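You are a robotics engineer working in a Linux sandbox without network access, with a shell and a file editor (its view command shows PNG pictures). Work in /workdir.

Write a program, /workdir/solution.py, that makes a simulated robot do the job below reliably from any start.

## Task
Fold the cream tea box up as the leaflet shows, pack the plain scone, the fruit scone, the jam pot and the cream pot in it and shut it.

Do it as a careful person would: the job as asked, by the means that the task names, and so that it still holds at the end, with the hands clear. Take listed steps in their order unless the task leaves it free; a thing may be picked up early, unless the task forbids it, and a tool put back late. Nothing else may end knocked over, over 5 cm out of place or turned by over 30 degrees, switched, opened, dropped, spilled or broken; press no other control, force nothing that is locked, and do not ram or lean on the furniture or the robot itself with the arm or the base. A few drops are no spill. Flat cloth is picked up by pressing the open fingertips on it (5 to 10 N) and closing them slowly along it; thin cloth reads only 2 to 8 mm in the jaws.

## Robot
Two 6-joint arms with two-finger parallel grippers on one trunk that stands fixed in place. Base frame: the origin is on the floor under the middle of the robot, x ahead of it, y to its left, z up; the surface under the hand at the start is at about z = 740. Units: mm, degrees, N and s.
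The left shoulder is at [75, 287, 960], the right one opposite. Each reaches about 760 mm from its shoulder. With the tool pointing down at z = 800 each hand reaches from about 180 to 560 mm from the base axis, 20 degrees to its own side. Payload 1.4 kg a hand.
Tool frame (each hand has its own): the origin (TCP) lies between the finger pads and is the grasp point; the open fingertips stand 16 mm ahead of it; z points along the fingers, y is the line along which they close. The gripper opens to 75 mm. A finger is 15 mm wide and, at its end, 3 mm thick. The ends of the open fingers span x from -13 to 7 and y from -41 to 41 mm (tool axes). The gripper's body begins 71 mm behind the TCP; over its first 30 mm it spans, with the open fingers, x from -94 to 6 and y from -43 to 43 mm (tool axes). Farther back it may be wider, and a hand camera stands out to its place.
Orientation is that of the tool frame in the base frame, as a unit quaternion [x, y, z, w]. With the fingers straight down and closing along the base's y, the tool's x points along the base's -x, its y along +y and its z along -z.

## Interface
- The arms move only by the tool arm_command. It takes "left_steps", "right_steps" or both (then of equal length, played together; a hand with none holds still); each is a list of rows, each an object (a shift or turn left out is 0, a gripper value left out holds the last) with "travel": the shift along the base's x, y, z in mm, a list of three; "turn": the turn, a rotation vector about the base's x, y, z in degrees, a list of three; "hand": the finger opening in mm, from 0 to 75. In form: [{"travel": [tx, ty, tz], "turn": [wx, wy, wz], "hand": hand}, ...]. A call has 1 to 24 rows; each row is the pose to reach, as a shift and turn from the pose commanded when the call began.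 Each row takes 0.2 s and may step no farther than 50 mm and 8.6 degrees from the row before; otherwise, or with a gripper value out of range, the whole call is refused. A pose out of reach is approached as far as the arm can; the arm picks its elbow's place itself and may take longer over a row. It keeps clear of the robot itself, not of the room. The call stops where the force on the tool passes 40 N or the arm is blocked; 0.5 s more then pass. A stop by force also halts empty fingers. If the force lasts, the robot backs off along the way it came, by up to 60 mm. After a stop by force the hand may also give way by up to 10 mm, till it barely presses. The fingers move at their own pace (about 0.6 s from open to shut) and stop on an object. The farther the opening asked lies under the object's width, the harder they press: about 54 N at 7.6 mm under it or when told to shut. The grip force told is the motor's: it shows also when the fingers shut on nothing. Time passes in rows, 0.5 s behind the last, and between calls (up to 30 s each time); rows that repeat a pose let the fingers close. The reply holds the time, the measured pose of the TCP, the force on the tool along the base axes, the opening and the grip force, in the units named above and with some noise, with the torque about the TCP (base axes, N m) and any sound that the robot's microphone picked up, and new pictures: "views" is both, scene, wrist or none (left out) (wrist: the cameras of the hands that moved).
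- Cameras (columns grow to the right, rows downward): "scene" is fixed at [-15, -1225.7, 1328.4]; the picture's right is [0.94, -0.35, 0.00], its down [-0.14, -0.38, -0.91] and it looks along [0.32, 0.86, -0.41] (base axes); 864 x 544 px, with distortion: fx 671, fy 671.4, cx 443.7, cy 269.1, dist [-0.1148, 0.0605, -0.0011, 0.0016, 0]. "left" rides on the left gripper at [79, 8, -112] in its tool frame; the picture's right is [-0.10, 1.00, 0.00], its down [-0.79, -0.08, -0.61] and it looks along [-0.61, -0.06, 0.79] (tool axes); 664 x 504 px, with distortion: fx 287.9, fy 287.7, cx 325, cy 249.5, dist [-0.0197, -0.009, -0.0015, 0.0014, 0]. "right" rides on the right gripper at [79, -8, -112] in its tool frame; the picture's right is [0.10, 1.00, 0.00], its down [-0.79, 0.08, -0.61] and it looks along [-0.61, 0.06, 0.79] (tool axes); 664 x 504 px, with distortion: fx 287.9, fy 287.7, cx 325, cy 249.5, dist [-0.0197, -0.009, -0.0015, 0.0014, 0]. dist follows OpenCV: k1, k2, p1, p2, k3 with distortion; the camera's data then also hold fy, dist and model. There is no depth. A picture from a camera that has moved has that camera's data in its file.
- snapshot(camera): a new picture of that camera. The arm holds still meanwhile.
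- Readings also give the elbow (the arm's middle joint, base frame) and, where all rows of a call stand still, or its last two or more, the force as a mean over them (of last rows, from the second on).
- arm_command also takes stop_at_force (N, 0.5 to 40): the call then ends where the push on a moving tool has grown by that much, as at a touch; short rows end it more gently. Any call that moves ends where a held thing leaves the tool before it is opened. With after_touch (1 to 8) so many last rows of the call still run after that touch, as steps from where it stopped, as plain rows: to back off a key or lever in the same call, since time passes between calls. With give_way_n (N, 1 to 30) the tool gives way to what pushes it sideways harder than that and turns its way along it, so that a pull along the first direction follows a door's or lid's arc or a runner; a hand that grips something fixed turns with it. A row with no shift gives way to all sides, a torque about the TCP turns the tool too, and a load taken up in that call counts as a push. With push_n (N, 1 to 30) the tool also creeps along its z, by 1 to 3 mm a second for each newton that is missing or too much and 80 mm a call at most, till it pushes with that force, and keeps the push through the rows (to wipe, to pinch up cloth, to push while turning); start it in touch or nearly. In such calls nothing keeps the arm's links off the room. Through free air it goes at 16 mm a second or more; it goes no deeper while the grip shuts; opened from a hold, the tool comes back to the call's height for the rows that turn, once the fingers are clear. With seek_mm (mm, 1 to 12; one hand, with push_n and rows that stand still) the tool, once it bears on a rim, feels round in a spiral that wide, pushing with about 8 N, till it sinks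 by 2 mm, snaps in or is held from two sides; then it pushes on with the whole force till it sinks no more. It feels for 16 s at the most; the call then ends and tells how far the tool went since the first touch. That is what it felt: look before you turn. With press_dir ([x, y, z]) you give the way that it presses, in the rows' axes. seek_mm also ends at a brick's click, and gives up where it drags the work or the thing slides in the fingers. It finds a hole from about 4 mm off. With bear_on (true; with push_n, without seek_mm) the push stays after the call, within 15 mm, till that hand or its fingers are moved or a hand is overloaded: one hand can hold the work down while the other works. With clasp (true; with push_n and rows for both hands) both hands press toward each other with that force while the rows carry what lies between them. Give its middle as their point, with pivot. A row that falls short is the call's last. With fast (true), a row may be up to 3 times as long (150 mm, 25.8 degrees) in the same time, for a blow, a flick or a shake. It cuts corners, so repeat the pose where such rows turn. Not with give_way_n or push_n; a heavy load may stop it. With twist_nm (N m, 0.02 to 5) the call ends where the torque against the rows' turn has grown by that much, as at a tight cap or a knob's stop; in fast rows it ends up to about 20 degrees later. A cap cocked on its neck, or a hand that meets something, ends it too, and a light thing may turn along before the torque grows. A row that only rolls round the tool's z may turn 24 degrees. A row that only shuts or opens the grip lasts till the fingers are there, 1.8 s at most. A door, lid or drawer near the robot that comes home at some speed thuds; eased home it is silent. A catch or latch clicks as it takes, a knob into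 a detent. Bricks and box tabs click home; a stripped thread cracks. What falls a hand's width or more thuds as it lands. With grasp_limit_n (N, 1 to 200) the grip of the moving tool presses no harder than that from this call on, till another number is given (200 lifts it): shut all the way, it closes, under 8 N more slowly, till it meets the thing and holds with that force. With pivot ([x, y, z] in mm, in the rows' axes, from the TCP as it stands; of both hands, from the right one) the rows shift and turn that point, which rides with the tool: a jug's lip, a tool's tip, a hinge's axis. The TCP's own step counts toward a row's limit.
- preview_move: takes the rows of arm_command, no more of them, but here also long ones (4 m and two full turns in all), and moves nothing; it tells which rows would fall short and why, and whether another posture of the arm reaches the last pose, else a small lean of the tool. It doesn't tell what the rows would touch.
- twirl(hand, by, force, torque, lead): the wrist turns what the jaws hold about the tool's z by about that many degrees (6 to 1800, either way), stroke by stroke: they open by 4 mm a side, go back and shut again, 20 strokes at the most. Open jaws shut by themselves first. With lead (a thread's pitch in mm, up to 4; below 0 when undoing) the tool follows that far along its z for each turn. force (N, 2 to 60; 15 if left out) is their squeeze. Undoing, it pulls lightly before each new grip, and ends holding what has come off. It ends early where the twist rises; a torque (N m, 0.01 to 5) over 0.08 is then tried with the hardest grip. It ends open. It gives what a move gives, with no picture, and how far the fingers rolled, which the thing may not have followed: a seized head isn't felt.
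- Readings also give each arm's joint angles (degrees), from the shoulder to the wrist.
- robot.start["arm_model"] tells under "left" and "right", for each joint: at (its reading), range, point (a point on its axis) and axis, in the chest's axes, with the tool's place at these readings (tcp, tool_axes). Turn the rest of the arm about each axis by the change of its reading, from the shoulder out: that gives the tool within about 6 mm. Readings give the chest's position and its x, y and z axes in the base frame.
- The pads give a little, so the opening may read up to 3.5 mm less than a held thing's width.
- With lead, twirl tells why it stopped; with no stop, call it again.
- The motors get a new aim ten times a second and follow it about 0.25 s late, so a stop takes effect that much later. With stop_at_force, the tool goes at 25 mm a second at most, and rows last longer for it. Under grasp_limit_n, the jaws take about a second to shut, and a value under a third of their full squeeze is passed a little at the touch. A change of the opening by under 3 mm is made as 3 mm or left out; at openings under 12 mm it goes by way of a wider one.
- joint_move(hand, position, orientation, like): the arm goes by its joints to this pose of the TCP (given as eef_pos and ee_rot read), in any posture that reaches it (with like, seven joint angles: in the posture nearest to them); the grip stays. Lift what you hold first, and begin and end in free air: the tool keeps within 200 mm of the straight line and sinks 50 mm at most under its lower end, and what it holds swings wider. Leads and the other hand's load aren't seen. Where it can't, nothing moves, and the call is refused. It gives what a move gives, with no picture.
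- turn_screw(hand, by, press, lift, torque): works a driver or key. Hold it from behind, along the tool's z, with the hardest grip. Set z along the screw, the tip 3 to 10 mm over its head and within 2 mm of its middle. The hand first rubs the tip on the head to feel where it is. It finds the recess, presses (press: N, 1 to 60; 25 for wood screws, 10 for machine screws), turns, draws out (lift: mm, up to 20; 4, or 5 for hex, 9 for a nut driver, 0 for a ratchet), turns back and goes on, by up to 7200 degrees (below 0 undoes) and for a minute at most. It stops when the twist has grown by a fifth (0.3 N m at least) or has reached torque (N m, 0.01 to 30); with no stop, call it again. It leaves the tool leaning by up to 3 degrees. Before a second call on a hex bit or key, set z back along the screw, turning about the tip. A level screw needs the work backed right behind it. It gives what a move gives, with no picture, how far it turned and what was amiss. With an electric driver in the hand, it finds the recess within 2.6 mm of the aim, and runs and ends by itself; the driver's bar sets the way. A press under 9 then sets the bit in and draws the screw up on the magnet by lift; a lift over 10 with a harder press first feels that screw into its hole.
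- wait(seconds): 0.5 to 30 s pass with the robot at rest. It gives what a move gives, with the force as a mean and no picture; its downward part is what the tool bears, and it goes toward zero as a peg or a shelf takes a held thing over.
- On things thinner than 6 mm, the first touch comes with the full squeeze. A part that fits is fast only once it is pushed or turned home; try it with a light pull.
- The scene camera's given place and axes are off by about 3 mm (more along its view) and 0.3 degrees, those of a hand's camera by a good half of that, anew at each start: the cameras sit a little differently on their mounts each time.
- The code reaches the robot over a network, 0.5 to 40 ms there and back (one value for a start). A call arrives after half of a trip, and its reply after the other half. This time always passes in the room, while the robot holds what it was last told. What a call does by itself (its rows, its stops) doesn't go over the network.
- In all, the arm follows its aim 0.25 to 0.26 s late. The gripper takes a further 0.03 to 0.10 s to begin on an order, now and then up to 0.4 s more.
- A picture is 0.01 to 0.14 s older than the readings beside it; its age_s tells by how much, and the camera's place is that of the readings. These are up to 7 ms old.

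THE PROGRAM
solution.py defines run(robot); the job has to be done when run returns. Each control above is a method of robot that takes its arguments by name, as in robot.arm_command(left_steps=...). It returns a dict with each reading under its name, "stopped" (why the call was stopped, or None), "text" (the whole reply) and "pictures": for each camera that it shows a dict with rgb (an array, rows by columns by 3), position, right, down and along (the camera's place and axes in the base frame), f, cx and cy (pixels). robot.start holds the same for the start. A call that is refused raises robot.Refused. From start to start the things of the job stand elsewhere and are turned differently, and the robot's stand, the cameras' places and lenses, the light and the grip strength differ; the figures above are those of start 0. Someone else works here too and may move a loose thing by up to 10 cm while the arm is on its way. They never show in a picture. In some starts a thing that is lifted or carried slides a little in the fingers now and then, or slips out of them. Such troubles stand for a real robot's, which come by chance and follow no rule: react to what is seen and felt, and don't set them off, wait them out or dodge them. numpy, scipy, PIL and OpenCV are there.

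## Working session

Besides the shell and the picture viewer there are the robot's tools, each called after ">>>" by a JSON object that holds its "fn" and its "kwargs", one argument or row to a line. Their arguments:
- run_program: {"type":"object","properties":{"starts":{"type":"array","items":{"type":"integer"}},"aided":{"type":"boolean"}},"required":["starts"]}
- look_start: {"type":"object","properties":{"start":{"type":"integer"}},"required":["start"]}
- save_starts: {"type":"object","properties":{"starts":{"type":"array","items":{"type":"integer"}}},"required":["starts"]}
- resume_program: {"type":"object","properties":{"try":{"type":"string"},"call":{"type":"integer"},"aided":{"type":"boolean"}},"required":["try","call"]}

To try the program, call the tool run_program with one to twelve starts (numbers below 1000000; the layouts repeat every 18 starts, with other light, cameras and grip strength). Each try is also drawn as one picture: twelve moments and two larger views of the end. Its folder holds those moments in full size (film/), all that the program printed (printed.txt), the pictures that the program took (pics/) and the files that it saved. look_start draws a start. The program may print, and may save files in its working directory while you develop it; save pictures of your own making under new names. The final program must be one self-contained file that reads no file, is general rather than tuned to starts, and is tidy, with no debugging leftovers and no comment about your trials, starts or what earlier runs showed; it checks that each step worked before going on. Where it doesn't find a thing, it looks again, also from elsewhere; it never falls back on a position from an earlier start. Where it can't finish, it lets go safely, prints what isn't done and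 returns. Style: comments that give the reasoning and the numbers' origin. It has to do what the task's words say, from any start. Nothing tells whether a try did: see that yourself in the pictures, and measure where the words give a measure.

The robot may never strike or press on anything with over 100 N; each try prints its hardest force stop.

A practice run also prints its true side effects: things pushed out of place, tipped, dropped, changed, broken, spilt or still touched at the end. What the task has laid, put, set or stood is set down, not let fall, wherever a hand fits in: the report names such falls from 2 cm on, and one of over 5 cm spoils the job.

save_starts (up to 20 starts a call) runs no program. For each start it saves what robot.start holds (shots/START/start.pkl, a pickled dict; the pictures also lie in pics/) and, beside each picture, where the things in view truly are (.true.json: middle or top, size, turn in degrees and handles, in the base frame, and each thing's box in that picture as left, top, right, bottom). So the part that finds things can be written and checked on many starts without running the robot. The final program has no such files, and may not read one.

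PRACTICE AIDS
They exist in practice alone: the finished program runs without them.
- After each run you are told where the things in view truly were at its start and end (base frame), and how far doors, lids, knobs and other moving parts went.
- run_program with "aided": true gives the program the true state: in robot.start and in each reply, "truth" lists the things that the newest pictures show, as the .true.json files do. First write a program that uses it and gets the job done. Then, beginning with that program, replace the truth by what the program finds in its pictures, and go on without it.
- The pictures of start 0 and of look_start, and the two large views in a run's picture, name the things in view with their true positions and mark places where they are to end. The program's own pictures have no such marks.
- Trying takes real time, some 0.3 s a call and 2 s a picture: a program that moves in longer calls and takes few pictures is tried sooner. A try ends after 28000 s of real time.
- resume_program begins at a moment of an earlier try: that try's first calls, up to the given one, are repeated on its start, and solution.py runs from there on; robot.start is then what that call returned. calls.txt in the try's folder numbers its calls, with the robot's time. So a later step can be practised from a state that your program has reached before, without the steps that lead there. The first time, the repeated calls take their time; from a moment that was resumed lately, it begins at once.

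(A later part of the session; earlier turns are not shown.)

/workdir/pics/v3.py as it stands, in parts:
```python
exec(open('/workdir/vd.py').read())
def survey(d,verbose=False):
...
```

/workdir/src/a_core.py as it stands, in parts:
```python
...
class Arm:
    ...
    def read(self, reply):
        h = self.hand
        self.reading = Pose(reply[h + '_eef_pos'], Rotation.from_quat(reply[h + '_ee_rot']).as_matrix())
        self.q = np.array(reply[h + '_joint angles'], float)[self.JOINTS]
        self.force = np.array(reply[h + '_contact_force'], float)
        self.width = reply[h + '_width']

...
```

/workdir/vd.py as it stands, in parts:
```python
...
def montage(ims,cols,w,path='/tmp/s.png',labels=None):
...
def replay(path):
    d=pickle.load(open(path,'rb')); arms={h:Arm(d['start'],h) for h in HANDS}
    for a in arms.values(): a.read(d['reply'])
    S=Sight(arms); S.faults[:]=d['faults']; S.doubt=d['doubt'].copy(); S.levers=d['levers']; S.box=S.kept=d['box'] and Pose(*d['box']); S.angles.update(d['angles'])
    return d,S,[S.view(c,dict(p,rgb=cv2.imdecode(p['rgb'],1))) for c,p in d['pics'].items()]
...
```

```bash
cd /workdir; cat src/c_fold.py
```

```text
# ---------------------------------------------------------------- folding

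def stance(hand, across, tilt=0, lean=0, toe=0):
    """Tool axes in the box frame. The jaws close along `across`. The tool's top goes `lean` degrees toward its
    camera, which sits on the hand's own side or toward the robot, and `tilt` degrees the way of `across`;
    `toe` turns the camera's side away from it."""
    R = DOWN if abs(across[1]) > 0.5 else turn(Z, -90 * SIGN[hand]) @ DOWN
    return (turn(np.cross(Z, across), tilt) @ turn(np.cross(across, R[:, 0]), toe)
            @ turn(np.cross(Z, R[:, 0]), lean) @ R)


def corner(R, side=None, width=0):
    """The lowest point of the pad on that side, in the tool frame; the tip is 13 mm wide."""
    return vec(np.clip(40 * -R[2, 0], -6, 7), 0 if side is None else np.sign(R[:, 1] @ side) * width / 2, TIP[2])


def on_lid(wall, lid, r, off=0):
    """A spot on the lid's middle line, r from its crease and `off` from its outer face, at these angles."""
    return vec(0, -89, CARD / 2) + turn(-X, wall) @ (-43.2 * Y) + turn(-X, wall + lid) @ vec(0, -r, -CARD / 2 - off)


class Worker(Body):
    """Looks at the box and brings the hands to it. Places, axes and forces are given in the frame of the box."""

    def __init__(self, robot):
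        super().__init__(robot)
        self.sight = Sight(self.arms)
        self.angles = self.sight.angles
        self.room = self.lift_off = None

    @property
    def box(self):
        return self.sight.box

    def outline(self):
        return self.sight.card.points(self.sight.card.frames(Pose(np.zeros(3), np.eye(3)), self.angles))

    def views(self, cameras=HANDS):
        return [self.sight.view(c, self.robot.snapshot(camera=c)['pictures'][c]) for c in cameras]

    def survey(self):
        """Find the blank, learn the arms' faults from how it looks in three unlike postures, and map the table."""
        sight, views = self.sight, []
        postures = [lambda h: Pose((300, 150 * SIGN[h], TABLE + 245), DOWN, 75),
                    lambda h: Pose((370, 310 * SIGN[h], TABLE + 210), turn(Z, 35 * SIGN[h]) @ DOWN, 75),
                    lambda h: Pose((380, 170 * SIGN[h] - 20, TABLE + 160), stance(h, X, 0, 10), 75)]
        for posture in postures + postures:
            self.travel({h: posture(h) for h in HANDS}, left=TABLE + 170, right=TABLE + 170)
            pair = self.views()
            for hand, view in zip(HANDS, pair):
                sight.mount(hand, view)
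            if not views:
                anywhere = [sight.search([view], Pose((430, 0, TABLE), np.eye(3)), 220, 60) for view in pair]
                sight.release(max(anywhere, key=lambda found: found[1])[0])
            for view in pair:
                sight.align(view, 40, 6)
            if min(sight.fit(pair, (14, 10, 6, 4, 2), learn=False)) > 0.5:
                sight.fit(pair, (2, 2))
                views += pair
            elif views:
                sight.release(sight.search(pair, sight.kept, 120, 21)[0])
            if len(views) == 6:
                break
        if len(views) < 4:
            raise Trouble('the blank is not to be seen')
        self.room = Room(sight, views)

    def look(self, *creases, cameras=HANDS):
        return self.sight.update(self.views(cameras), creases)

    def inspect(self, *creases):
        """After work on the box: look down on it with both hands to see where it lies and how these creases stand."""
        card = self.sight.card
        x, y, _ = np.mean([card.hinges[card.names.index(name)] for name in creases] or [-50 * Y], 0)
        top = TABLE + max(138, self.outline()[:, 2].max() + 50)
        # From one side a panel's edge looks the same at two angles, so the right hand stands farther the crease's way.
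        stagger = {'left': 0, 'right': np.clip(x, -70, 70)}
        for y, z, lean in ((np.clip(y, -100, 10), top, (top - TABLE - 138) / 10), (-60, max(top, TABLE + 240), 8)):
            self.sight.release(self.box)
            spot = self.box.at((-38 - 7 * lean, y, 0))
            self.travel({h: Pose((max(spot[0] + stagger[h], 290), spot[1] + 120 * SIGN[h], z), stance(h, Y, 0, lean), 75)
                         for h in HANDS}, **dict.fromkeys(HANDS, top - 55))
            if self.look(*creases):
                return
        if not self.look(*creases, cameras=HANDS + ('scene',)):
            raise Trouble('the box is not to be seen')

    def approach(self, goals, **heights):
        """Travel to poses just over the box and look again, for it may have been moved meanwhile."""
        before = self.box
        self.travel(goals, **heights)
        if self.look() and (np.linalg.norm(self.box.p - before.p) > 12 or abs(self.box.yaw - before.yaw) > 4):
            raise Trouble('the box has been moved')

    def place(self, hand, spot, R, point=TIP, width=None, force=None):
        """The command that puts a point of the tool on a spot, where it pushes with a force."""
        pose = self.box.tool(spot, R, point, width)
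        return pose if force is None else self.arms[hand].pushing(pose, self.box.R @ force, point)

    def rise(self, *hands, height=Body.SAFE):
        now = {h: self.arms[h].pose for h in hands}
        self.move({h: p.shifted(Z * max(5, height - p.at(TIP)[2])) for h, p in now.items()}, step=20)

    def retreat(self):
        """After trouble: take the force off, let go of the card and draw both hands straight back."""
        for back, opening in ((0, 0), (4, 14), (45, 0)):
            for arm in self.arms.values():
                arm.command = arm.reading
            with contextlib.suppress(Trouble):
                self.move({h: arm.pose.shifted(-back * arm.pose.R[:, 2]).opened(min(75, arm.width + opening) if opening else None)
                           for h, arm in self.arms.items()}, rest=2)

    def strain(self, box, outline, held, finger, slack):
        """By about how many mm a pose of the box is amiss for a step that presses on the spot `held` and has a
        finger beside the card at `finger`. With slack, a pose that will just do counts as good."""
        (x, y, _), (held, finger), edge = box.p, box.at([(*held, 0), (*finger, 0)]), self.room.edge
        lacks = [12 - self.room.clearance(box.at(outline)), 20 - self.room.clearance(finger[None]),
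                 # A finger must not land on the table's edge.
                 edge + 17 - held[0], 19 - abs(finger[0] - edge)]
        # The hands meet the trunk with their tips nearer than 250.
        cramped = 3 * max(0, 257 - slack - min(held[0], finger[0]))
        # The arms have most freedom with the box square to them, 397 ahead and 25 to the left.
        return (sum(max(0, lack - slack) for lack in lacks) + cramped + 2 * max(0, abs(box.yaw) - 0.7 * slack) +
                0.3 * max(0, abs(x - 397) - 2 * slack) + 0.1 * max(0, abs(y - 25) - 4 * slack))

    def lay(self, held, finger=(0, 0)):
        """Slide the box, if need be, to where the next step has room."""
        outline = self.outline()[::4]
        goal = min((Pose((x, y, TABLE), np.eye(3)) for x in range(340, 450, 4) for y in range(-70, 130, 6)),
                   key=lambda box: self.strain(box, outline, held, finger, 0))
        for _ in range(4):
            if self.strain(self.box, outline, held, finger, 7) < self.strain(goal, outline, held, finger, 7) + 3:
                return
            self.slide(goal)
            self.inspect()

    def slide(self, goal):
        """Draw the box to a pose with the shut fingers of both hands pressed on its base and its lid."""
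        spots = {'left': vec(-10, 40, CARD), 'right': vec(-10, -205, CARD)}
        R = {h: stance(h, X, 0, 15) for h in HANDS}

        def on(box, h):
            return Pose(box.at(spots[h]) - R[h] @ corner(R[h]), R[h], 0)

        self.approach({h: on(self.box, h).shifted(25 * Z) for h in HANDS})
        paths = {}
        for h, arm in self.arms.items():
            # The card slides under two thirds of the pressing force, and the fingers creep on it meanwhile.
            here, there, point = on(self.box, h), on(goal, h), corner(R[h])
            way = there.p - here.p
            force = 4 * way / max(10, np.linalg.norm(way)) - 5 * Z
            paths[h] = [here, arm.pushing(here, -5 * Z, point), arm.pushing(there.shifted(way / 8), force, point)]
        self.move(paths, step=9, rest=2)
        self.move({h: arm.pose for h, arm in self.arms.items()})
        self.rise(*HANDS)
        self.sight.release(goal)


class Folder(Worker):
    """The moves that fold the card. A crease yields at about 195 N mm and springs back to 0.6 of its widest angle."""

    def over(self, hand, spot, lean=31):
        """The pose from which the shut fingers come down to hold a spot of flat card."""
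        R = stance(hand, X, 0, lean)
        return self.place(hand, vec(*spot, CARD)[:3] + 27 * Z, R, corner(R), 0)

    def hold(self, hand, spot, lean=31, force=28):
        """Press the card down, with the force set by the reading, well short of the arm's stop at 40 N."""
        R = stance(hand, X, 0, lean)
        spot, point, asked = vec(*spot, CARD)[:3], corner(R), force - 12
        on = self.place(hand, spot, R, point)
        self.move({hand: [on, self.place(hand, spot, R, point, force=-asked * Z)]}, rest=1)
        asked += force - self.arms[hand].force[2]
        self.move({hand: self.place(hand, spot, R, point, force=-asked * Z)})
        self.lift_off = {hand: [on, on.shifted(12 * Z)]}

    def let_go(self, **options):
        self.move(self.lift_off, **options)
        self.rise(*HANDS)

    def touch(self, hand, pose, force=7):
        """Lower a hand to a pose on the table; gives the height to add for that force. Past the table's edge: -5."""
        arm = self.arms[hand]
        self.move({hand: pose.shifted(9 * Z)}, rest=2)
        free = arm.force[2]
        for z in np.arange(0, -9, -2.5):
            self.move({hand: pose.shifted(z * Z)}, step=5, rest=2)
            if arm.force[2] - free > 4:
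                return z + (arm.force[2] - free - force) / 1.6
        return -5

    def peel(self):
        """Start the far side's crease. Nothing can get under flat card, and a pad that bears on an edge lifts only
        2 or 3 N before it slips. So the far side is held down and the near edge lifted: a lever of 211 mm."""
        self.lay((104, 40), (-132, -35))
        # The arms keep clear of each other while the two spots lie about the robot's middle.
        y = np.clip(0.7 * (26 - self.box.p[1]), -45, 5)
        hand, held, edge, length, width, push = 'right', (104, y + 55), vec(-127, y - 20, 0), 211, 45, 5.5

        def at(angle, tilt, force=push, z=5, off=0):
            R, (c, s) = stance(hand, -X, tilt, 25, 22), cos_sin(angle)
            along, normal = Z * s - X * c, Z * c + X * s
            return self.place(hand, edge + X * length + along * (length + off) + Z * (floor + z), R,
                              corner(R, -X, width), width, normal * min(1.3, angle / 8, force) - along * force)

        floor = 0
        self.approach({'left': self.over('left', held), hand: at(0, 9, 0, 30, 6)})
        self.hold('left', held)
        floor = self.touch(hand, at(0, 9, 0, 0, 6))
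        # The first pass, with the edge on the very tip, holds to about 33 degrees. It leaves the edge a little
        # in the air, so that the second gets further under it.
        for end, tilt in ((27, 9), (44, 15)):
            self.move({hand: [at(0, tilt, 0, 15, 8), at(0, tilt, 0, 0, 6)]})
            self.move({hand: [at(0, tilt, push * k, 0) for k in (0, 0.5, 1)]}, rest=1)
            # The tip sticks to the table short of the edge until it is nearly unloaded, so the start is slow.
            self.move({hand: at(0, tilt, z=12)}, step=1.5)
            self.move({hand: [at(a, tilt) for a in np.linspace(5, end, 6)]}, step=9)
            self.wait(3)
            self.move({hand: [at(0.7 * end, tilt), at(0.45 * end, tilt, push / 2), at(0.25 * end, tilt, 0, off=18)]},
                      step=18)
        self.let_go(step=4)

    def sweep(self, hand, held, hinge, out, length, start, end, press=0, lean=33, width=60, away=31, inset=12):
        """Fold a panel whose edge stands off the table: a pad bears on the edge and pushes it up and over."""
        other, stiff, hinge = OTHER[hand], 195 / length, vec(*hinge, CARD / 2)
        R = stance(hand, out, 10, lean)
        point = corner(R, out, width)
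        r = length - inset
        depth = np.clip(length * cos_sin(start)[1] - 2, 5, inset)     # of the fingertip under the edge

        def at(angle, share=1.0, off=0):
            c, s = cos_sin(angle)
            along, normal = out * c + Z * s, Z * c - out * s
            if angle < 90:
                spot = hinge + out * (length * c + CARD / 2 * s) + Z * min(length * s - depth, r)
                force = stiff * (Z * np.clip((1 - 1.3 * s) / c, 0, 1) - out * np.interp(angle, (50, 90), (1.3, 1)))
            else:
                spot = hinge + r * along - normal * CARD / 2
                force = normal * (stiff * np.interp(angle, (90, 120), (1, length / r)) +
                                  np.interp(angle, (132, 143), (0, press)))
            # A crease that has been folded before is soft until it is back where it was then.
            soft = np.clip((angle - start + 10) / (0.67 * start), 0.3, 1) if start > 35 else 1
            return self.place(hand, spot + off * out, R, point, force=force * share * soft)

        self.lay(held, (hinge + out * (length * cos_sin(start)[0] + 5))[:2])
        self.approach({other: self.over(other, held, away), hand: at(start, 0, 9).shifted(30 * Z).opened(width)})
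        self.hold(other, held, away)
        self.move({hand: [at(start, 0, 9), at(start, 0), at(start + 2)]}, step=8)
        self.move({hand: [at(a) for a in np.linspace(start + 10, end, 10)]}, step=6)
        self.wait(10)       # the crease takes its set in this time
        self.move({hand: [at(end * 0.85, 0.6), at(end * 0.7, 0.3), at(end * 0.55, 0, 12)]})
        self.let_go()

    def tip(self, hand, side, y, held, hinge, out, end, follow=1.0, lean=30):
        """Start a crease: the other hand holds the panel flat while this one takes a side wall and tips the box up."""
        other, R = OTHER[hand], stance(hand, X, 0, lean)

        def at(angle, off=0):
            spot = vec(*hinge, CARD / 2) + turn(np.cross(Z, out), angle) @ (vec(side * 85.5, y, 17) - (*hinge, CARD / 2))
            return self.place(hand, spot - off * R[:, 2], turn(np.cross(Z, out), angle * follow) @ R, corner(R))

        self.lay(held)
        self.approach({other: self.over(other, held), hand: at(0, 45).opened(44)})
        self.move({hand: at(0)}, rest=1)
        self.grip(hand, 0, 30)
        self.hold(other, held, force=24)
        self.move({hand: [at(a) for a in np.linspace(0, end, 7)[1:]]}, step=10)
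        self.wait(4)
        self.move({hand: [at(0.75 * end), at(0.45 * end)]})
        self.move({hand: [at(0.35 * end), at(0.2 * end), at(0)],
                   other: self.lift_off[other] + [self.lift_off[other][-1].shifted(15 * Z)]})
        self.grip(hand, 44)
        self.move({hand: at(0, 40)}, step=20)
        self.rise(*HANDS)

    def ears(self, hand, sides, end):
        """Turn the ears at this hand's end of the box in, with the shut fingers for a peg."""
        other, way = OTHER[hand], SIGN[hand]

        def at(side, angle, share=1.0, off=0):
            c, s = cos_sin(angle)
            along, normal = way * Y * c - side * X * s, -way * Y * s - side * X * c
            # Pushed high up, the side wall would lean in and jam the ear on the card under it: the tip leads, low down.
            R = stance(hand, X * side, np.interp(angle, (-45, 0, 35, 80, 130), (5, 17, 17, 0, -10)), 31)
            # Where the ear passes over a slot, the peg rubs up and toward the crease, lest the ear's corner drop in.
            radius, z = np.interp(angle, (55, 110), (41, 36)), np.interp(angle, (55, 110), (8, 18))
            # The fingers' slanting edge meets the ear's top 14 mm ahead of their lowest corner.
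            spot = vec(side * 85.5, way * (90.6 + min(8 * s, 25 * s)), z) + radius * along - (CARD / 2 + 5 + off) * normal
            # An ear's short crease yields at 70 N mm.
            return self.place(hand, spot, R, corner(R), 0, normal * share * np.interp(angle, (-30, 10), (0, 70 / radius)))

        held = (0, -50 * way)
        self.lay(held, (120, 90 * way))
        self.approach({other: self.over(other, held), hand: at(sides[0], -45, 0, 9).shifted(50 * Z)})
        self.hold(other, held, force=24)
        for side in sides:
            beside, back = at(side, -45, 0, 9), at(side, 80, 0, 5)
            self.move({hand: [beside.shifted(43 * Z), beside]}, step=25)
            self.move({hand: [at(side, a) for a in (*range(-30, 131, 20), end)]}, step=9)
            self.wait(8)
            self.move({hand: [at(side, 130, 0.6), at(side, 100, 0.2), back, back.shifted(40 * Z)]})
        self.let_go()

    def nudge(self, side, inward):
        """Push a side wall upright. Its crease holds it anywhere within 5 degrees of where it would spring to."""
        R = stance('left', X, 0, 31)

        def path(*spots):
            return [self.place('left', vec(side * x, 65, z), R, corner(R), 0) for x, z in spots]

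        self.approach({'right': self.over('right', (0, -50)), 'left': path((116, 60))})
        self.hold('right', (0, -50), force=24)
        self.move({'left': path((116, 22), (84 - inward, 22))}, step=14, rest=1)
        self.move({'left': path((110, 22), (110, 60))}, step=14)
        self.let_go()

    def roll(self, start, rolled):
        """Raise the front wall and roll the inner wall over and down: the inner finger leads the inner wall round,
        while the outer one comes to stand behind the front wall, so that shutting the jaws drives the tabs home."""
        hand, held, reach = 'left', (0, -55), 27

        def ray(angle):
            return vec(0, *cos_sin(angle))

        def pose(spot, tilt, width, force):
            return self.place(hand, spot, stance(hand, Y, tilt), vec(0, -width / 2 - 1.5, TIP[2]), width, force)

        def raising(angle, share=1.0, off=0):
            tilt = np.interp(angle, (30, 90), (35, 25))
            edge = vec(0, 89 + off, CARD / 2) + 89.4 * ray(angle)
            # The finger's back, which tapers by 10 degrees, bears on the edge 12 mm above the tip.
            return pose(edge - 12 * ray(100 - tilt) + 2.8 * ray(10 - tilt), tilt, np.interp(angle, (50, 90), (0, 50)),
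                        ray(190 - tilt) * np.interp(angle, (20, 60), (5, 3)) * share)

        def catching(y, z, force=0):
            # The jaws are wide open and well tilted, so that the inner wall rises between them.
            return pose(vec(0, y, z) + 76.5 * ray(135), 45, 75, -force * Y)

        def rolling(angle):
            tilt = np.interp(angle, (60, 90, 135), (25, 20, 8))
            crease = vec(0, 89, 44.3) + 6.7 * ray(90 + min(90, 0.8 * angle))
            spot = crease + reach * ray(90 + angle) + 2.8 * ray(angle)
            # The outer finger passes the top of the front wall 10 mm off, then closes in on it.
            behind = np.interp(angle, (90, 118), (101, 92))
            width = min(50, (behind - spot[1]) / cos_sin(tilt)[0] - 1.5) if angle > 60 else 50
            return pose(spot, tilt, width, -ray(angle) * 195 / reach * (1, angle < 90, 1))

        self.lay(held, (0, 188))
        if rolled < 55:
            self.approach({'right': self.over('right', held), hand: raising(start, 0, 14).shifted(35 * Z)})
            self.hold('right', held)
            self.move({hand: [raising(start, 0, 14), raising(start, 0)]}, step=8)
            self.move({hand: [raising(a) for a in np.linspace(start, max(start, 50), 4)]}, step=8)
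            self.move({hand: [raising(a) for a in np.linspace(62, 90, 6)]}, step=8)
            self.move({hand: [rolling(a) for a in range(0, 91, 15)]}, step=5)
        else:
            # The wall has been rolled before and has sprung back: the outer finger raises it again.
            self.approach({'right': self.over('right', held), hand: catching(132, 55)})
            self.hold('right', held)
            self.move({hand: [catching(132, 26), catching(91, 29, 3)]}, step=8)
        # The jaws answer sooner than the arm, so each opening is given one row late.
        self.move({hand: [rolling(min(a, 135)).opened(rolling(a - 7.5).w)
                          for a in np.arange(97.5 if rolled < 55 else 120, 143, 7.5)]})
        self.clinch()

    def clinch(self):
        """With the left jaws astride the rolled wall, pinch its foot so that the tabs scrape along to their slots."""
        def astride(y, z, width=None):
            return self.place('left', vec(0, y, z), DOWN, width=width)

        # The tabs are longer than the wall is high: the inner wall swings in a little raised, then is drawn down.
        self.move({'left': [astride(79, 18, 29), astride(79, 9, 29)]}, step=4, rest=1)
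        for light in (15, 19, 23):
            self.move({'left': astride(82, 9, 22)})
            self.grip('left', 0, 30)
            self.grip('left', 0)
            self.move({'left': astride(85.6, 9)})
            # Under a light grip the pads slide down the wall, at 1.1 times that force, and draw the tabs in.
            self.grip('left', 0, light)
            self.move({'left': astride(85.6, 3 - 1.1 * light / 1.6)}, step=3, rest=2)
            self.move({'left': astride(85.6, 5)})
            self.grip('left', 16)
            if self.clicks >= 2:
                break
        self.grip('left', 50)
        self.let_go()

    def seat(self):
        """Press the top of the rolled wall down, so that the tabs go in all the way."""
        spot = (0, 84.5, 45.7)
        self.approach({'left': self.over('left', spot, 0)})
        self.hold('left', spot, 0, 24)
        self.let_go()

    def lift_lid(self):
        """Start the back wall's crease by lifting the lid by its near wing, which turns in the jaws as on a pin."""
        hand, held, end = 'right', (0, 20), 58

        def at(angle, off=0):
            R = stance(hand, X, 0, 30 - 0.5 * angle)
            return self.place(hand, vec(0, -89, CARD / 2) + turn(-X, angle) @ vec(-79.5, -135, 14) - off * R[:, 2], R)

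        self.lay(held, (-100, -224))
        self.approach({'left': self.over('left', held), hand: at(0, 45).opened(40)})
        self.move({hand: at(0)}, rest=1)
        self.grip(hand, 0, 20)
        self.hold('left', held, force=20)
        self.move({hand: [at(a) for a in np.linspace(0, end, 6)[1:]]}, step=14)
        self.wait(3)
        self.move({hand: [at(0.75 * end), at(0.45 * end)]}, step=14)
        self.grip(hand, 30)
        self.move({hand: at(0.45 * end, 50)}, step=20)
        self.let_go()

    def behind_lid(self, wall, lid, width=0, r=148, off=0, force=None):
        """The right hand with its front finger on the lid's outer face, or under its edge while the lid lies low."""
        tilt = np.interp(wall + lid, (35, 75), (55, 30))
        off += 20 * cos_sin(max(0, 100 - tilt - wall - lid))[1]
        return self.place('right', on_lid(wall, lid, r, off), stance('right', -Y, tilt), vec(0, width / 2 + 3, TIP[2]),
                          width, force)

    def raise_wall(self):
        """Push the lid up from behind until the back wall stands against the sides."""
        held, low = (0, 20), self.angles['back wall'] + self.angles['lid'] - 12
        self.approach({'left': self.over('left', held), 'right': self.behind_lid(low, 0, r=200)}, right=TABLE + 150)
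        self.hold('left', held, force=20)
        self.move({'right': [self.behind_lid(a, a / 7) for a in np.linspace(low, 90, 7)] + [self.behind_lid(90, 20)]}, step=16)
        self.wait(10)
        self.move({'right': [self.behind_lid(80, 10), self.behind_lid(60, 5), self.behind_lid(45, 0, off=20)]}, step=22)
        self.move(self.lift_off, step=8)
        # The hand stands under the lid's edge, and must leave backward before it can rise.
        self.move({'right': Pose(self.box.at((0, -290, 215)), self.box.R @ stance('right', -Y, 15))}, step=30, twist=8)
```

```bash
cd /workdir; cat src/d_job.py; cat dv.py; cat lg.py; cat vd.py
```

```text
# ---------------------------------------------------------------- the job

class Job(Folder):
    """The leaflet's steps. Each is checked by sight or by sound, and repeated until it holds."""

    def work(self, what, done, act, *creases, tries=4):
        """Repeat act(attempt) until done(). The act gives the angles it should leave, as a start for the look."""
        for attempt in range(tries):
            if done():
                return
            try:
                self.angles.update(act(attempt) or {})
            except (Trouble, self.robot.Refused) as trouble:
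                print(f'{what}: {trouble}')
                self.retreat()
            self.inspect(*creases)
        if not done():
            raise Trouble(f'could not {what}')

    def fold_sides(self):
        for s, hand in ((1, 'left'), (-1, 'right')):
            name, *ears = (SIDES[s] + part for part in (' side', ' front ear', ' back ear'))

            def act(attempt):
                start = self.angles[name]
                if start > 7:
                    # Past 136 degrees the ears meet the card and bend back, which takes 4.5 N more.
                    self.sweep(hand, (0, -55 * s), (84 * s, 60 * s), s * X, 43, start, 148 - 2 * s + 3 * (start > 70), 4.5)
                    return {name: 86, **dict.fromkeys(ears, -12)}
                if s > 0:
                    self.peel()
                else:
                    self.tip('left', 1, 45, (-104, -50), (-84, 0), -X, 46)
                return {name: 15}

            self.work(f'raise the {name}', lambda: self.angles[name] > 82, act, name, *ears, tries=7)

    def fold_ears(self, hand, end, order, angle):
        names = {s: f'{SIDES[s]} {end} ear' for s in order}

        def out():
            # A side that leans in shows that its ear has caught in a slot before it was creased.
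            return [s for s in order if self.angles[names[s]] < 76 or self.angles[SIDES[s] + ' side'] > 93 and end == 'front']

        def act(attempt):
            sides = out()
            self.ears(hand, sides, angle + 4 * attempt)
            return {names[s]: 92 for s in sides}

        self.work(f'turn the {end} ears in', lambda: not out(), act, *names.values(), tries=3)

    def fold_front(self):
        if self.clicks >= 2:
            return
        self.fold_ears('left', 'front', (-1, 1), 142)
        wall = 'front wall', 'wall top', 'inner wall'

        def start(attempt):
            self.tip('right', -1, -62, (5, 112), (0, 89), Y, 33 + 4 * attempt, lean=34)
            return {'front wall': 13}

        def roll(attempt):
            self.roll(self.angles['front wall'], self.angles['wall top'] + self.angles['inner wall'])
            return dict(zip(wall, (89, 81, 99) if self.clicks else (52, 53, 10)))

        self.work('start the front wall', lambda: self.angles['front wall'] > 8, start, 'front wall')
        # A side that leans out lifts the tip of its ear into the way of the inner wall.
        for s, side in SIDES.items():
            with contextlib.suppress(Trouble):
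                self.work(f'set the {side} side upright', lambda: self.angles[side + ' side'] > 85.5 or self.angles['front wall'] > 75,
                          lambda attempt: self.nudge(s, 3 * attempt), side + ' side', tries=2)
        self.work('latch the front wall', lambda: self.clicks >= 2, roll, *wall, tries=3)
        self.angles.update(zip(wall, (89, 88, 91)))
        self.seat()
        self.inspect()

    def fold_back_ears(self):
        self.fold_ears('right', 'back', (1, -1), 146)

    def fold_wings(self):
        for s in (-1, 1):
            name = SIDES[s] + ' wing'

            def act(attempt):
                start = self.angles[name]
                if start > 7:
                    self.sweep('right', (-30 * s, -178), (79.5 * s, -268), s * X, 33.5, start, 144 + 3 * (start > 70),
                               width=34, away=42, inset=8)
                    return {name: 87}
                self.tip('left', -s, 0, (98 * s, -230), (84 * s, 0), s * X, 43, follow=0.7 if s > 0 else 1, lean=35)
                return {name: 15}

            self.work(f'fold the {name}', lambda: self.angles[name] > 84, act, name, tries=6)

    def fold_flap(self):
        def act(attempt):
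            start = self.angles['flap']
            if start > 7:
                self.sweep('right', (0, -175), (0, -300.2), -Y, 34, start, 94 + 8 * (start > 35),
                           lean=5, width=34, away=42, inset=8)
                return {'flap': 58}
            self.tip('left', -1, -30, (0, -318), (0, -300.2), -Y, 38, follow=0.3)
            return {'flap': 13}

        self.work('fold the flap', lambda: self.angles['flap'] > 48, act, 'flap', tries=6)

    def fold_back(self):
        def act(attempt):
            if self.angles['back wall'] + self.angles['lid'] > 13:
                self.raise_wall()
                return {'back wall': 46, 'lid': 10}
            self.lift_lid()
            return {'back wall': 20, 'lid': 0}

        # It springs back to about half, and stands only once the lid is shut.
        self.work('raise the back wall', lambda: self.angles['back wall'] > 34, act, 'back wall', 'lid', tries=5)
# development wrapper: logging, comparison with the truth, checkpoints for resume
import sys,pickle,glob,os,copy,time,traceback
for _f in sorted(glob.glob('/workdir/src/*.py')): exec(compile(open(_f).read().replace('\ndef run(','\ndef real_run('),_f,'exec'))
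np.set_printoptions(suppress=True,linewidth=200,precision=1)
SHORT={'right side':'RS','left side':'LS','right front ear':'RFE','left front ear':'LFE','right back ear':'RBE','left back ear':'LBE','front wall':'FW','wall top':'WT','inner wall':'IW','back wall':'BW','lid':'LID','lid flap':'FL','right lid wing':'RW','left lid wing':'LW'}
MINE={v:k.replace('right','near').replace('left','far').replace('lid ','') for k,v in SHORT.items()}
class Spy:
    "wraps the robot, keeps the truth"
    def __init__(s,robot):
        s.r=robot; s.start=dict(robot.start); s.Refused=robot.Refused; s.T={}; s.n=0; s.fresh=set(); s.see(s.start); s.last=s.start
        if 'arm_model' not in s.start: s.start['arm_model']=pickle.load(open('/workdir/shots/0/start.pkl','rb'))['arm_model']
    def see(s,r):
        if r.get('truth') is not None and 'clock' in r:
            s.fresh={t['name'] for t in r['truth']}; s.T.update({t['name']:t for t in r['truth']}); s.derive()
        s.clock=r.get('clock',getattr(s,'clock',0))
    def derive(s):
        N='cream tea box '; s.extra=set()
        if N[:-1] not in s.fresh: return
        loc=lambda n,k:s.pose().local(s.T[N+n][k])[1:]-(0,1.3)
        put=lambda n,a:(s.T.setdefault(N+n,{'axis':[-1,0,0]}).update(now=a),s.extra.add(N+n))
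        hinge=None
        if N+'lid' in s.fresh: hinge=loc('lid','pivot')
        elif N+'lid flap' in s.fresh:
            v=loc('lid flap','pivot')-(-89,0); L=np.linalg.norm(v)
            lid=np.degrees(np.arccos(np.clip((L*L-43.2**2-168**2)/2/43.2/168,-1,1)))
            if N+'back wall' not in s.fresh: put('back wall',np.degrees(np.arctan2(v[1],-v[0])-np.arcsin(168*np.sin(np.radians(lid))/L))%360)
            put('lid',lid)
        if hinge is not None and N+'back wall' not in s.fresh: put('back wall',np.degrees(np.arctan2(hinge[1],-89-hinge[0])))
    extra=()
    def __getattr__(s,k):
        def f(**kw):
            r=getattr(s.r,k)(**kw); s.n+=1; s.see(r)
            if 'left_eef_pos' in r: s.last=r
            ex=[l for l in r['text'].split('\n') if l and not l.startswith(('left_','right_','chest','clock','every row','left joints','right joints','pic'))]
            if ex and k!='snapshot': print('   !',s.n,k,str(ex)[:200])
            return r
        return f
    def pose(s):
        b=s.T['cream tea box']; c=b['centre']; yaw=b['yaw']%360-180
        for n,sg in (('cream tea box back wall',-1),('cream tea box front wall',1)):
            if n in s.fresh:
                a=s.T[n]['axis']; yaw=np.clip(np.degrees(np.arctan2(sg*a[1],sg*a[0])),yaw-.5,yaw+.5)
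        return Pose((c[0],c[1],740),turn(Z,yaw))
    def angles(s):
        out={}
        for k,v in SHORT.items():
            k='cream tea box '+k
            if k in s.T: out[v]=(s.T[k]['now'],'' if k in s.fresh else '~' if k in s.extra else '?')
        return out
class Dev(Job):
    SAVE=('sight','room','clicks','gauge','notes')
    def __init__(s,robot,state=None):
        Job.__init__(s,Spy(robot)); s.spy=s.robot; s.mock=type(robot).__name__=='Mock'; s.gauge=None; s.shown={}; s.notes={}; s.log=[]; s.dir=os.getcwd()
        if s.mock:
            for a in s.arms.values(): a.fault[:]=0
        if state:
            d=[pickle.load(open(f,'rb')) for f in glob.glob(f'/workdir/runs/{state}/ck_*.pkl')]; d=min(d,key=lambda d:abs(d['clock']-s.spy.clock)); print('resumed',d['tag'],d['clock'],s.spy.clock)
            g=s.sight; g.faults[:]=d['faults']; g.doubt=d['doubt']; g.levers=d['levers']; g.box=g.kept=Pose(*d['box']); s.angles.update(d['angles'])
            s.room=Room.__new__(Room); s.room.__dict__.update(d['room']); s.clicks=d['clicks']; s.gauge=d['gauge'] and Pose(*d['gauge']); s.spy.T={**d['T'],**s.spy.T}; s.spy.n=d['n']; s.notes=d['notes']
            s.__dict__.update(d.get('more',{}))
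            for h,a in s.arms.items():
                new=Arm(d['start'],h); a.__dict__.update({k:v for k,v in new.__dict__.items() if k in('home','range','points','axes','tool')}); a.command=Pose(*d['cmd'][h])
            s.spy.start.update(d['start'])
    def state(s):
        g=s.sight; P=lambda p:p and (p.p,p.R)
        return dict(clock=s.spy.clock,n=s.spy.n,faults=g.faults.copy(),doubt=g.doubt.copy(),levers=g.levers,box=P(g.kept),angles=dict(s.angles),room=s.room and s.room.__dict__,clicks=s.clicks,gauge=P(s.gauge),T=copy.deepcopy(s.spy.T),notes=s.notes,
                    cmd={h:P(a.command) for h,a in s.arms.items()},start={k:v for k,v in s.spy.start.items() if k not in('pictures','truth')},more={k:getattr(s,k) for k in('packed','seen') if hasattr(s,k)})
    def checkpoint(s,tag):
        if not s.mock: pickle.dump(dict(s.state(),tag=tag),open(f'ck_{s.spy.n:04d}.pkl','wb'))
    def true_box(s):
        t=s.spy.pose(); return Pose(s.gauge.at(t.p),s.gauge.R@t.R)
    def report(s,full=False):
        out=f'box{s.box.p[:2]} {s.box.yaw:.1f}'; T=s.spy.angles()
        if 'cream tea box' in s.spy.T and not s.mock:
            if s.gauge is None: t=s.spy.pose(); R=s.box.R@t.R.T; s.gauge=Pose(s.box.p-R@t.p,R)
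            t=s.true_box(); out+=f' err{t.local(s.box.p)[:2]} {s.box.yaw-t.yaw:.1f}'
        for k,n in MINE.items():
            a=s.angles[n]; t,q=T.get(k,(a,'?')); old=s.shown.get(k,(0,0))
            if abs(a-old[0])>2.5 or abs(t-old[1])>2.5 or (abs(a-t)>4 and q!='?') or (full and abs(a)>2): out+=f' {k}={a:.0f}/{t:.0f}{q}'; s.shown[k]=(a,t)
        return out
    def say(s,tag,*hands,point=TIP):
        print(s.spy.n,f'{s.spy.clock:.0f}s',tag,*[f"{h[0].upper()}{s.box.local(s.arms[h].pose.at(point))} F{s.arms[h].force@s.box.R} w{s.arms[h].width}" for h in hands],
              ' '.join(f'{k}={t:.1f}{q}' for k,(t,q) in s.spy.angles().items() if k in s.watch),('tb'+str(s.box.local(s.true_box().p)[:2])) if s.gauge else '',s.tab() if 'IW' in s.watch else '')
    watch=()
    def shot(s,*cams):
        for c in cams: s.robot.snapshot(camera=c)
    def views(s,cameras=HANDS):
        pics={c:s.robot.snapshot(camera=c)['pictures'][c] for c in cameras}
        s.entry=dict(s.state(),room=None,pics={c:dict(p,rgb=cv2.imencode('.png',np.asarray(p['rgb']))[1]) for c,p in pics.items()},reply={k:v for k,v in s.spy.last.items() if k not in('pictures','truth')},truth=s.spy.angles(),creases=(),caller=sys._getframe(2).f_code.co_name)
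        s.entry['n']=s.spy.n; pickle.dump(s.entry,open(f'look_{s.spy.n:04d}.pkl','wb'))
        return [s.sight.view(c,p) for c,p in pics.items()]
    def survey(s):
        if s.mock:
            s.sight.release(s.spy.pose()); s.room=Room.__new__(Room); s.room.edge=0; s.room.free=np.full((10,10),99.); return
        if s.room: return
        Job.survey(s); print(s.spy.n,'survey',s.report(),'edge',s.room.edge,*[a.fault[16:19] for a in s.arms.values()]); s.checkpoint('survey')
    def look(s,*creases,cameras=HANDS):
        if s.mock: return True
        t=time.time(); views=s.views(cameras); s.entry.update(creases=creases,caller=sys._getframe(1).f_code.co_name); pickle.dump(s.entry,open(f'look_{s.spy.n:04d}.pkl','wb'))
        ok=s.sight.update(views,creases); sh=copy.deepcopy(s.sight).fit(copy.deepcopy(views),(2,),learn=False)
        print(s.spy.n,f'{s.spy.clock:.0f}s','  ',s.entry['caller'],'' if ok else 'FAILED',np.round(np.array(sh)*100).astype(int),s.report())
        if s.trust:
            for k,(t,q) in s.spy.angles().items():
                if q!='?' and abs(s.angles[MINE[k]]-t)>s.trust: print('   OVERRIDE',k); s.angles[MINE[k]]=t
        return ok
    trust=0
    def inspect(s,*c): Job.inspect(s,*c); s.checkpoint('inspect')
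    def touch(s,*a): z=Job.touch(s,*a); print('   floor',round(z,1)); return z
    def lay(s,*a,**k):
        if not s.mock: Job.lay(s,*a,**k)
    def place(s,hand,spot,R,point=TIP,width=None,force=None):
        p=Job.place(s,hand,spot,R,point,width,force)
        if force is not None: p.nominal=(s.box.tool(spot,R,point,width),s.box.R@force)
        return p
    def move(s,goals,**kw):
        if s.mock:
            for h,g in goals.items():
                g=g[-1] if isinstance(g,list) else g; n=getattr(g,'nominal',None)
                s.spy.r.actual[h]=n and (s.arms[h].as_read(n[0]),-n[1]+3*Z)
        r=Job.move(s,goals,**kw)
        if s.trace: s.say('mv',*s.trace)
        return r
    trace=()
    def grip(s,hand,width,limit=200):
        r=Job.grip(s,hand,width,limit)
        if s.trace: s.say(f'grip {width}/{limit}',*s.trace)
        return r
    def tab(s):
        T=s.spy.angles(); a=np.cumsum([T[k][0] for k in('FW','WT','IW')]); v=lambda a:vec(*cos_sin(a))
        return 'tab'+str(vec(89,1.35)+43*v(a[0])+6.7*v(a[1])+44.2*v(a[2]))
    def wait(s,seconds):
        Job.wait(s,seconds)
        if seconds>=3 and not s.mock:
            T=s.spy.angles(); print('      held',*[f'{k}={t:.0f}{q}' for k,(t,q) in T.items() if abs(t-s.angles[MINE[k]])>6 and q!='?'],'F',*[a.force@s.box.R for a in s.arms.values()])
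def _logged(name):
    f=getattr(Job,name)
    def g(s,*a,**k):
        print(s.spy.n,f'{s.spy.clock:.0f}s',name.upper(),*[np.round(x.p[:2]) if isinstance(x,Pose) else round(x) if isinstance(x,float) else x for x in a if not isinstance(x,(tuple,np.ndarray))])
        r=f(s,*a,**k)
        if name=='roll' and s.mock: s.clicks=2
        return r
    setattr(Dev,name,g)
for _n in ('slide','peel','sweep','tip','ears','nudge','roll','seat','lift_lid','raise_wall','shut_lid','carry'):
    if hasattr(Job,_n): _logged(_n)
# compact view of a run's log: python3 lg.py 074_start2 [from [to]]
import sys,re
lo=int(sys.argv[2]) if len(sys.argv)>2 else 0; hi=int(sys.argv[3]) if len(sys.argv)>3 else 1e9; n=0; out=[]
for l in open(f'/workdir/runs/{sys.argv[1]}/printed.txt'):
    l=l.strip(); m=re.match(r'!? ?(\d+) ',l)
    if m: n=int(m.group(1))
    if not l or l.startswith(('....','File','~~','^^')) or not lo<=n<=hi or re.search(r"\['stops so far[^']*'\]",l): continue
    if ' approach ' in l and 'FAILED' not in l and not re.search(r'=',l): continue
    l=re.sub(r'^(\d+) \d+s +',r'\1 ',l); l=re.sub(r'\s+',' ',l).replace('[ ','[').replace('inspect','i').replace('approach','a').replace('. ',' ').replace('.]',']')
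    l=re.sub(r'box\[(\d+)\.?\d? (-?\d+)\.?\d?\]',r'(\1,\2)',l); l=re.sub(r' err\[.*?\] \S+','',l); l=l.replace('hand out of reach, aed as far as the arm can','OOR').replace(' (1 is at the shoulder)','').replace('arm_command ','')
    if l.startswith('held'): l=re.sub(r' F \[.*','',l)
    out.append(l[:190])
print(' | '.join(out))
# offline helpers for the vision code
import sys,pickle,json,time,glob,os
for f in ('a_core','b_sight'): exec(compile(open(f'/workdir/src/{f}.py').read(),f'/workdir/src/{f}.py','exec'))
from PIL import Image
np.set_printoptions(suppress=True,linewidth=220,precision=2)
def start(n): return pickle.load(open(f'/workdir/shots/{n}/start.pkl','rb'))
def things(n): return {t['name']:t for c in('scene','left','right') for t in json.load(open(f'/workdir/shots/{n}/pics/000_{c}.true.json'))['things']}
def overlay(S,v,K=2,radius=2,crop=True):
    im=cv2.resize(np.clip(v.rgb,0,255).astype(np.uint8),None,fx=K,fy=K,interpolation=cv2.INTER_CUBIC)
    m=cv2.resize(np.isnan(v.white).astype(np.uint8),None,fx=K,fy=K,interpolation=cv2.INTER_NEAREST)>0; im[m]=im[m]*0.7+(0,0,50)
    _,_,uv,out=S.card.edges(S.card.frames(S.box,S.angles),v)
    if not len(uv): return im
    off,cl=v.steps(uv,out,radius)
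    for q,o,c in zip(uv,off,cl): cv2.circle(im,tuple(((q+.5)*K*16-8).astype(int)),20,(0,0,255) if c!=c else (0,200,0) if c>.3 and abs(o)<1.2 else (255,0,0),-1,cv2.LINE_AA,4)
    if crop:
        a=np.maximum(uv.min(0)-25,0).astype(int)*K; b=(uv.max(0)+25).astype(int)*K; im=im[a[1]:b[1],a[0]:b[0]]
    return im
def montage(ims,cols,w,path='/tmp/s.png',labels=None):
    ims=[cv2.resize(i,None,fx=min(w/i.shape[1],w*.76/i.shape[0]),fy=min(w/i.shape[1],w*.76/i.shape[0]),interpolation=cv2.INTER_AREA) for i in ims]
    rows=[]
    for r in range(0,len(ims),cols):
        h=max(i.shape[0] for i in ims[r:r+cols]); row=np.zeros((h,w*cols,3),np.uint8)
        for k,i in enumerate(ims[r:r+cols]):
            row[:i.shape[0],k*w:k*w+i.shape[1]]=i
            if labels: cv2.putText(row,str(labels[r+k]),(k*w+3,14),0,.5,(0,255,255),1)
        rows.append(row)
    Image.fromarray(np.vstack(rows)).save(path)
SHORT={'right side':'RS','left side':'LS','right front ear':'RFE','left front ear':'LFE','right back ear':'RBE','left back ear':'LBE','front wall':'FW','wall top':'WT','inner wall':'IW','back wall':'BW','lid':'LID','lid flap':'FL','right lid wing':'RW','left lid wing':'LW'}
MINE={v:k.replace('right','near').replace('left','far').replace('lid ','') for k,v in SHORT.items()}
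def replay(path):
    d=pickle.load(open(path,'rb')); arms={h:Arm(d['start'],h) for h in HANDS}
    for a in arms.values(): a.read(d['reply'])
    S=Sight(arms); S.faults[:]=d['faults']; S.doubt=d['doubt'].copy(); S.levers=d['levers']; S.box=S.kept=d['box'] and Pose(*d['box']); S.angles.update(d['angles'])
    return d,S,[S.view(c,dict(p,rgb=cv2.imdecode(p['rgb'],1))) for c,p in d['pics'].items()]
def cmp(d,S): return ' '.join(f'{k}={S.angles[MINE[k]]:.0f}/{t:.0f}{q}' for k,(t,q) in d['truth'].items() if abs(t-S.angles[MINE[k]])>3)
```

```bash
cd /workdir; ls runs | tail -20; ls runs/074_start12 | head -100 | tr '\n' ' '; cat pics/pack_exp.py; cat pics/c_fold_070.py | sed -n '/def shut/,$p'
```

```text
066_start0
067_start0
068_start0
069_start0
070_start0
071_start20
071_start22
071_start23
071_start25
071_start30
071_start33
072_start0
072_start13
072_start4
073_start13
074_start12
074_start2
074_start7
075_start0
076_start0
calls.txt ck_0012.pkl ck_0023.pkl ck_0049.pkl ck_0065.pkl ck_0084.pkl ck_0100.pkl ck_0120.pkl ck_0139.pkl ck_0153.pkl ck_0199.pkl ck_0211.pkl ck_0231.pkl ck_0250.pkl ck_0266.pkl ck_0277.pkl ck_0295.pkl ck_0311.pkl ck_0327.pkl ck_0338.pkl ck_0357.pkl ck_0373.pkl ck_0396.pkl ck_0412.pkl film film.png look_0004.pkl look_0008.pkl look_0012.pkl look_0016.pkl look_0023.pkl look_0027.pkl look_0049.pkl look_0053.pkl look_0065.pkl look_0069.pkl look_0084.pkl look_0088.pkl look_0100.pkl look_0104.pkl look_0120.pkl look_0124.pkl look_0139.pkl look_0143.pkl look_0153.pkl look_0157.pkl look_0199.pkl look_0203.pkl look_0211.pkl look_0215.pkl look_0231.pkl look_0235.pkl look_0250.pkl look_0254.pkl look_0266.pkl look_0270.pkl look_0277.pkl look_0281.pkl look_0295.pkl look_0299.pkl look_0311.pkl look_0315.pkl look_0327.pkl look_0331.pkl look_0338.pkl look_0342.pkl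 look_0357.pkl look_0361.pkl look_0373.pkl look_0377.pkl look_0392.pkl look_0396.pkl look_0400.pkl look_0412.pkl pics printed.txt solution.py def run(robot):
    exec(open('/workdir/dv.py').read(),globals())
    d=Dev(robot); A=lambda k,m=0:max(m,d.spy.ang(k)); real=type(robot).__name__!='Mock'; d.spy.quiet='RS LS RFE LFE RBE LBE FW WT IW RW LW'.split()
    L=d.arms['left']
    if real:
        d.note(d.robot.arm_command(left_steps=[{'travel':[0,0,z]} for z in (10,20,40,60,80,90)])); d.wait(0.5); L.command=L.reading
    d.move({'right':d.arms['right'].aim.shifted(vec(0,-90,0))},step=30)
    items={'plain scone':('left',(447,347),25,(33,33),5),'fruit scone':('left',(530,312),25,(-33,33),5),'jam pot':('right',(465,-460),20,(33,-33),12),'cream pot':('right',(380,-490),24,(-33,-33),12)}
    for name,(hand,xy,r,spot,limit) in items.items():
        arm=d.arms[hand]; lean=15
        away=np.degrees(np.arctan2(xy[1]-300*SIGN[hand],xy[0]-60))
        R=turn(Z,away)@stance(hand,Y,0,lean); grab=Pose(vec(*xy,766),R,75)
        if name=='jam pot': d.travel({'left':Pose(vec(380,330,880),DOWN)})
        d.travel({hand:grab.shifted(55*Z)},TABLE+(225 if name=='cream pot' else 90))
        d.move({hand:grab},rest=1); w=d.grip(hand,0,limit); print(name,'grip',w,d.reply[hand+'_grip_force'],arm.pose.p)
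        f0=arm.force[2]; d.move({hand:grab.shifted(55*Z).opened(None)},step=20,rest=3); print(' lifted',arm.width,arm.force,d.spy.T.get(name,{}).get('centre'))
        put=Pose(d.box.at(vec(*spot,26-5+CARD+1)),d.box.R@turn(Z,-35*SIGN[hand] if hand=='left' else 10)@stance(hand,Y,0,lean))
        if hand=='right': d.move({hand:[grab.shifted(215*Z).opened(None),put.shifted(215*Z)]},step=35,twist=8)
        d.move({hand:put.shifted(57*Z)},step=35,twist=8,rest=1); d.move({hand:put},step=10,rest=2); d.say(' down',hand)
        d.grip(hand,w+9); d.move({hand:put.shifted(65*Z)},step=20); t=d.spy.T.get(name); print(' put',t and (d.box.local(t['centre']),t['tilt']))
    d.shot('scene','left'); d.say('packed')
    def shut(self, wall):
        R = stance('left', Y, 22)

        def guide(y, z, force=0):
            return self.place('left', vec(0, y, z), R, vec(0, -3, TIP[2]), 0, -Y * force)

        low = max(5, wall - 10)
        start = self.behind_lid(low, 0, r=200)
        above = self.place('right', vec(0, on_lid(low, 0, 210)[1] - 15, 215), stance('right', -Y, 10), width=0)
        self.travel({'right': above, 'left': guide(100, 60)}, right=TABLE + 215)
        self.move({'right': start}, step=40, twist=8)
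        self.move({'right': self.behind_lid(low, 0), 'left': [guide(100, 25), guide(92, 25)]})
        self.move({'right': [self.behind_lid(a, a / 7) for a in np.linspace(low, 70, 4)] +
                   [self.behind_lid(80, 11, 40), self.behind_lid(90, 12, 75), self.behind_lid(90, 30, 75)]}, step=16)
        self.say('upright', *HANDS)
        self.move({'right': [self.behind_lid(90, 45, 75, 115), self.behind_lid(90, 58, 75, 66, force=-2 * Z)],
                   'left': [guide(112, 50)]})
        self.say('slid', *HANDS)
        self.move({'right': self.behind_lid(86, 78, 75, 66, force=vec(0, 1, -2.5))}, step=5, rest=1)
        self.say('low', *HANDS)
        self.move({'right': self.behind_lid(86, 78, 75, 66, force=vec(0, 3.5, -3.5)), 'left': guide(76, 50, 3.5)}, step=6, rest=2)
        self.say('flap in', *HANDS)
        self.shot('scene', 'left')
        self.move({'right': self.behind_lid(87, 86, 75, 66, force=vec(0, 3.5, -7))}, step=3, rest=2)
        self.say('entered', *HANDS)
        self.move({'right': self.behind_lid(87, 86, 75, 66, force=vec(0, 0, -7)), 'left': guide(105, 60)}, rest=1)
        self.say('guide off', *HANDS)
        self.move({'right': self.behind_lid(90, 90, 75, 66, force=vec(0, 0, -16))}, step=4, rest=1)
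        self.say('home', *HANDS)
        self.wait(12)
        self.move({'right': [self.behind_lid(90, 90, 75, 64), self.behind_lid(90, 90, 75, 58, 50)]}, step=8)

    def slide(self, goal):
        """Draw the flat blank to a pose, with the shut fingers of both hands pressed on it."""
        spots = {'left': vec(-20, 50, CARD), 'right': vec(-20, -200, CARD)}
        for _ in range(4):
            if np.linalg.norm(self.box.p - goal.p) < 6 and abs(self.box.yaw - goal.yaw) < 2:
                return
            R = {h: stance(h, X, 0, 15) for h in HANDS}
            self.travel({h: self.place(h, spots[h] + 20 * Z, R[h], corner(R[h]), 0) for h in HANDS}, left=TABLE + 25, right=TABLE + 25)
            paths = {}
            for h, arm in self.arms.items():
                point = corner(R[h])
                here, there = self.box.tool(spots[h], R[h], point), goal.tool(spots[h], R[h], point)
                # The card slides under two thirds of the pressing force, and the fingers creep on it meanwhile.
                way = there.p - here.p
                force = 5 * way / max(6, np.linalg.norm(way)) - 5 * Z
                paths[h] = [here, arm.pushing(here, -5 * Z, point), arm.pushing(there.shifted(way / 4), force, point)]
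            self.move(paths, step=9, twist=2, rest=2)
            self.say('drawn', *HANDS)
            self.rise(*HANDS, height=TABLE + 25)
            self.look()
```

View /workdir/start0/pics/000_scene.png

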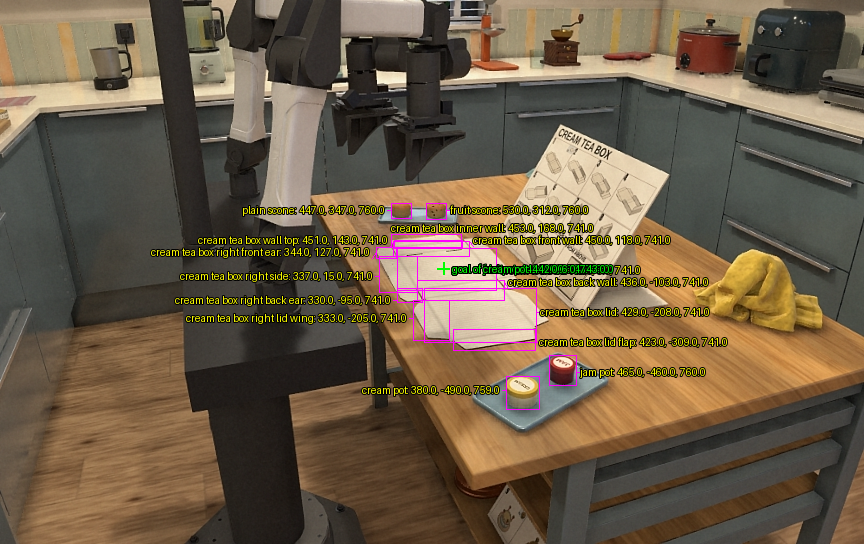

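```bash
cd /workdir; cat > /tmp/a.py <<'E'
exec(open('/workdir/vd.py').read())
ims=[]
for r in ('072_start0','072_start13','072_start4','074_start2','074_start7','074_start12'):
    d,S,V=replay(f'runs/{r}/look_0008.pkl')
    print(r,[ (k,np.round(d['T'][k]['centre'])) for k in d['T'] if 'scone' in k or 'pot' in k or 'tray' in k])
    ims+= [np.clip(v.rgb,0,255).astype(np.uint8) for v in V]
montage(ims,4,420)
print(d['T']['plain scone'],d['T']['jam pot'])
E
python3 /tmp/a.py
```

```text
072_start0 [('plain scone', array([447., 347., 760.])), ('fruit scone', array([530., 312., 760.])), ('jam pot', array([ 465., -460.,  760.])), ('cream pot', array([ 380., -490.,  759.])), ('scone tray', array([488., 329., 745.])), ('preserves tray', array([ 422., -475.,  745.]))]
072_start13 [('plain scone', array([545., 281., 760.])), ('fruit scone', array([456., 295., 760.])), ('jam pot', array([ 455., -515.,  760.])), ('cream pot', array([ 438., -426.,  759.])), ('scone tray', array([501., 288., 745.])), ('preserves tray', array([ 447., -471.,  745.]))]
072_start4 [('plain scone', array([432., 343., 760.])), ('fruit scone', array([514., 307., 760.])), ('jam pot', array([ 502., -493.,  760.])), ('cream pot', array([ 565., -429.,  759.])), ('scone tray', array([473., 325., 745.])), ('preserves tray', array([ 533., -461.,  745.]))]
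074_start2 [('plain scone', array([541., 491., 760.])), ('fruit scone', array([619., 447., 760.])), ('jam pot', array([ 561., -283.,  760.])), ('cream pot', array([ 556., -373.,  759.])), ('preserves tray', array([ 558., -328.,  745.])), ('scone tray', array([580., 469., 745.]))]
074_start7 [('plain scone', array([405., 417., 760.])), ('fruit scone', array([437., 501., 760.])), ('jam pot', array([ 389., -357.,  760.])), ('cream pot', array([ 471., -321.,  759.])), ('preserves tray', array([ 430., -339.,  745.])), ('scone tray', array([421., 459., 745.]))]
074_start12 [('plain scone', array([363., 320., 760.])), ('fruit scone', array([390., 234., 760.])), ('jam pot', array([ 436., -469.,  760.])), ('cream pot', array([ 466., -554.,  759.])), ('scone tray', array([377., 277., 745.])), ('preserves tray', array([ 451., -512.,  745.]))]
{'name': 'plain scone', 'centre': [363.0, 320.0, 760.0], 'size': [50.0, 49.0, 30.0], 'yaw': 107.0, 'tilt': 0, 'foot_top_z': [745.0, 775.0]} {'name': 'jam pot', 'centre': [436.0, -469.0, 760.0], 'size': [40.0, 40.0, 30.0], 'yaw': -161.0, 'tilt': 0, 'foot_top_z': [745.0, 775.0]}
```

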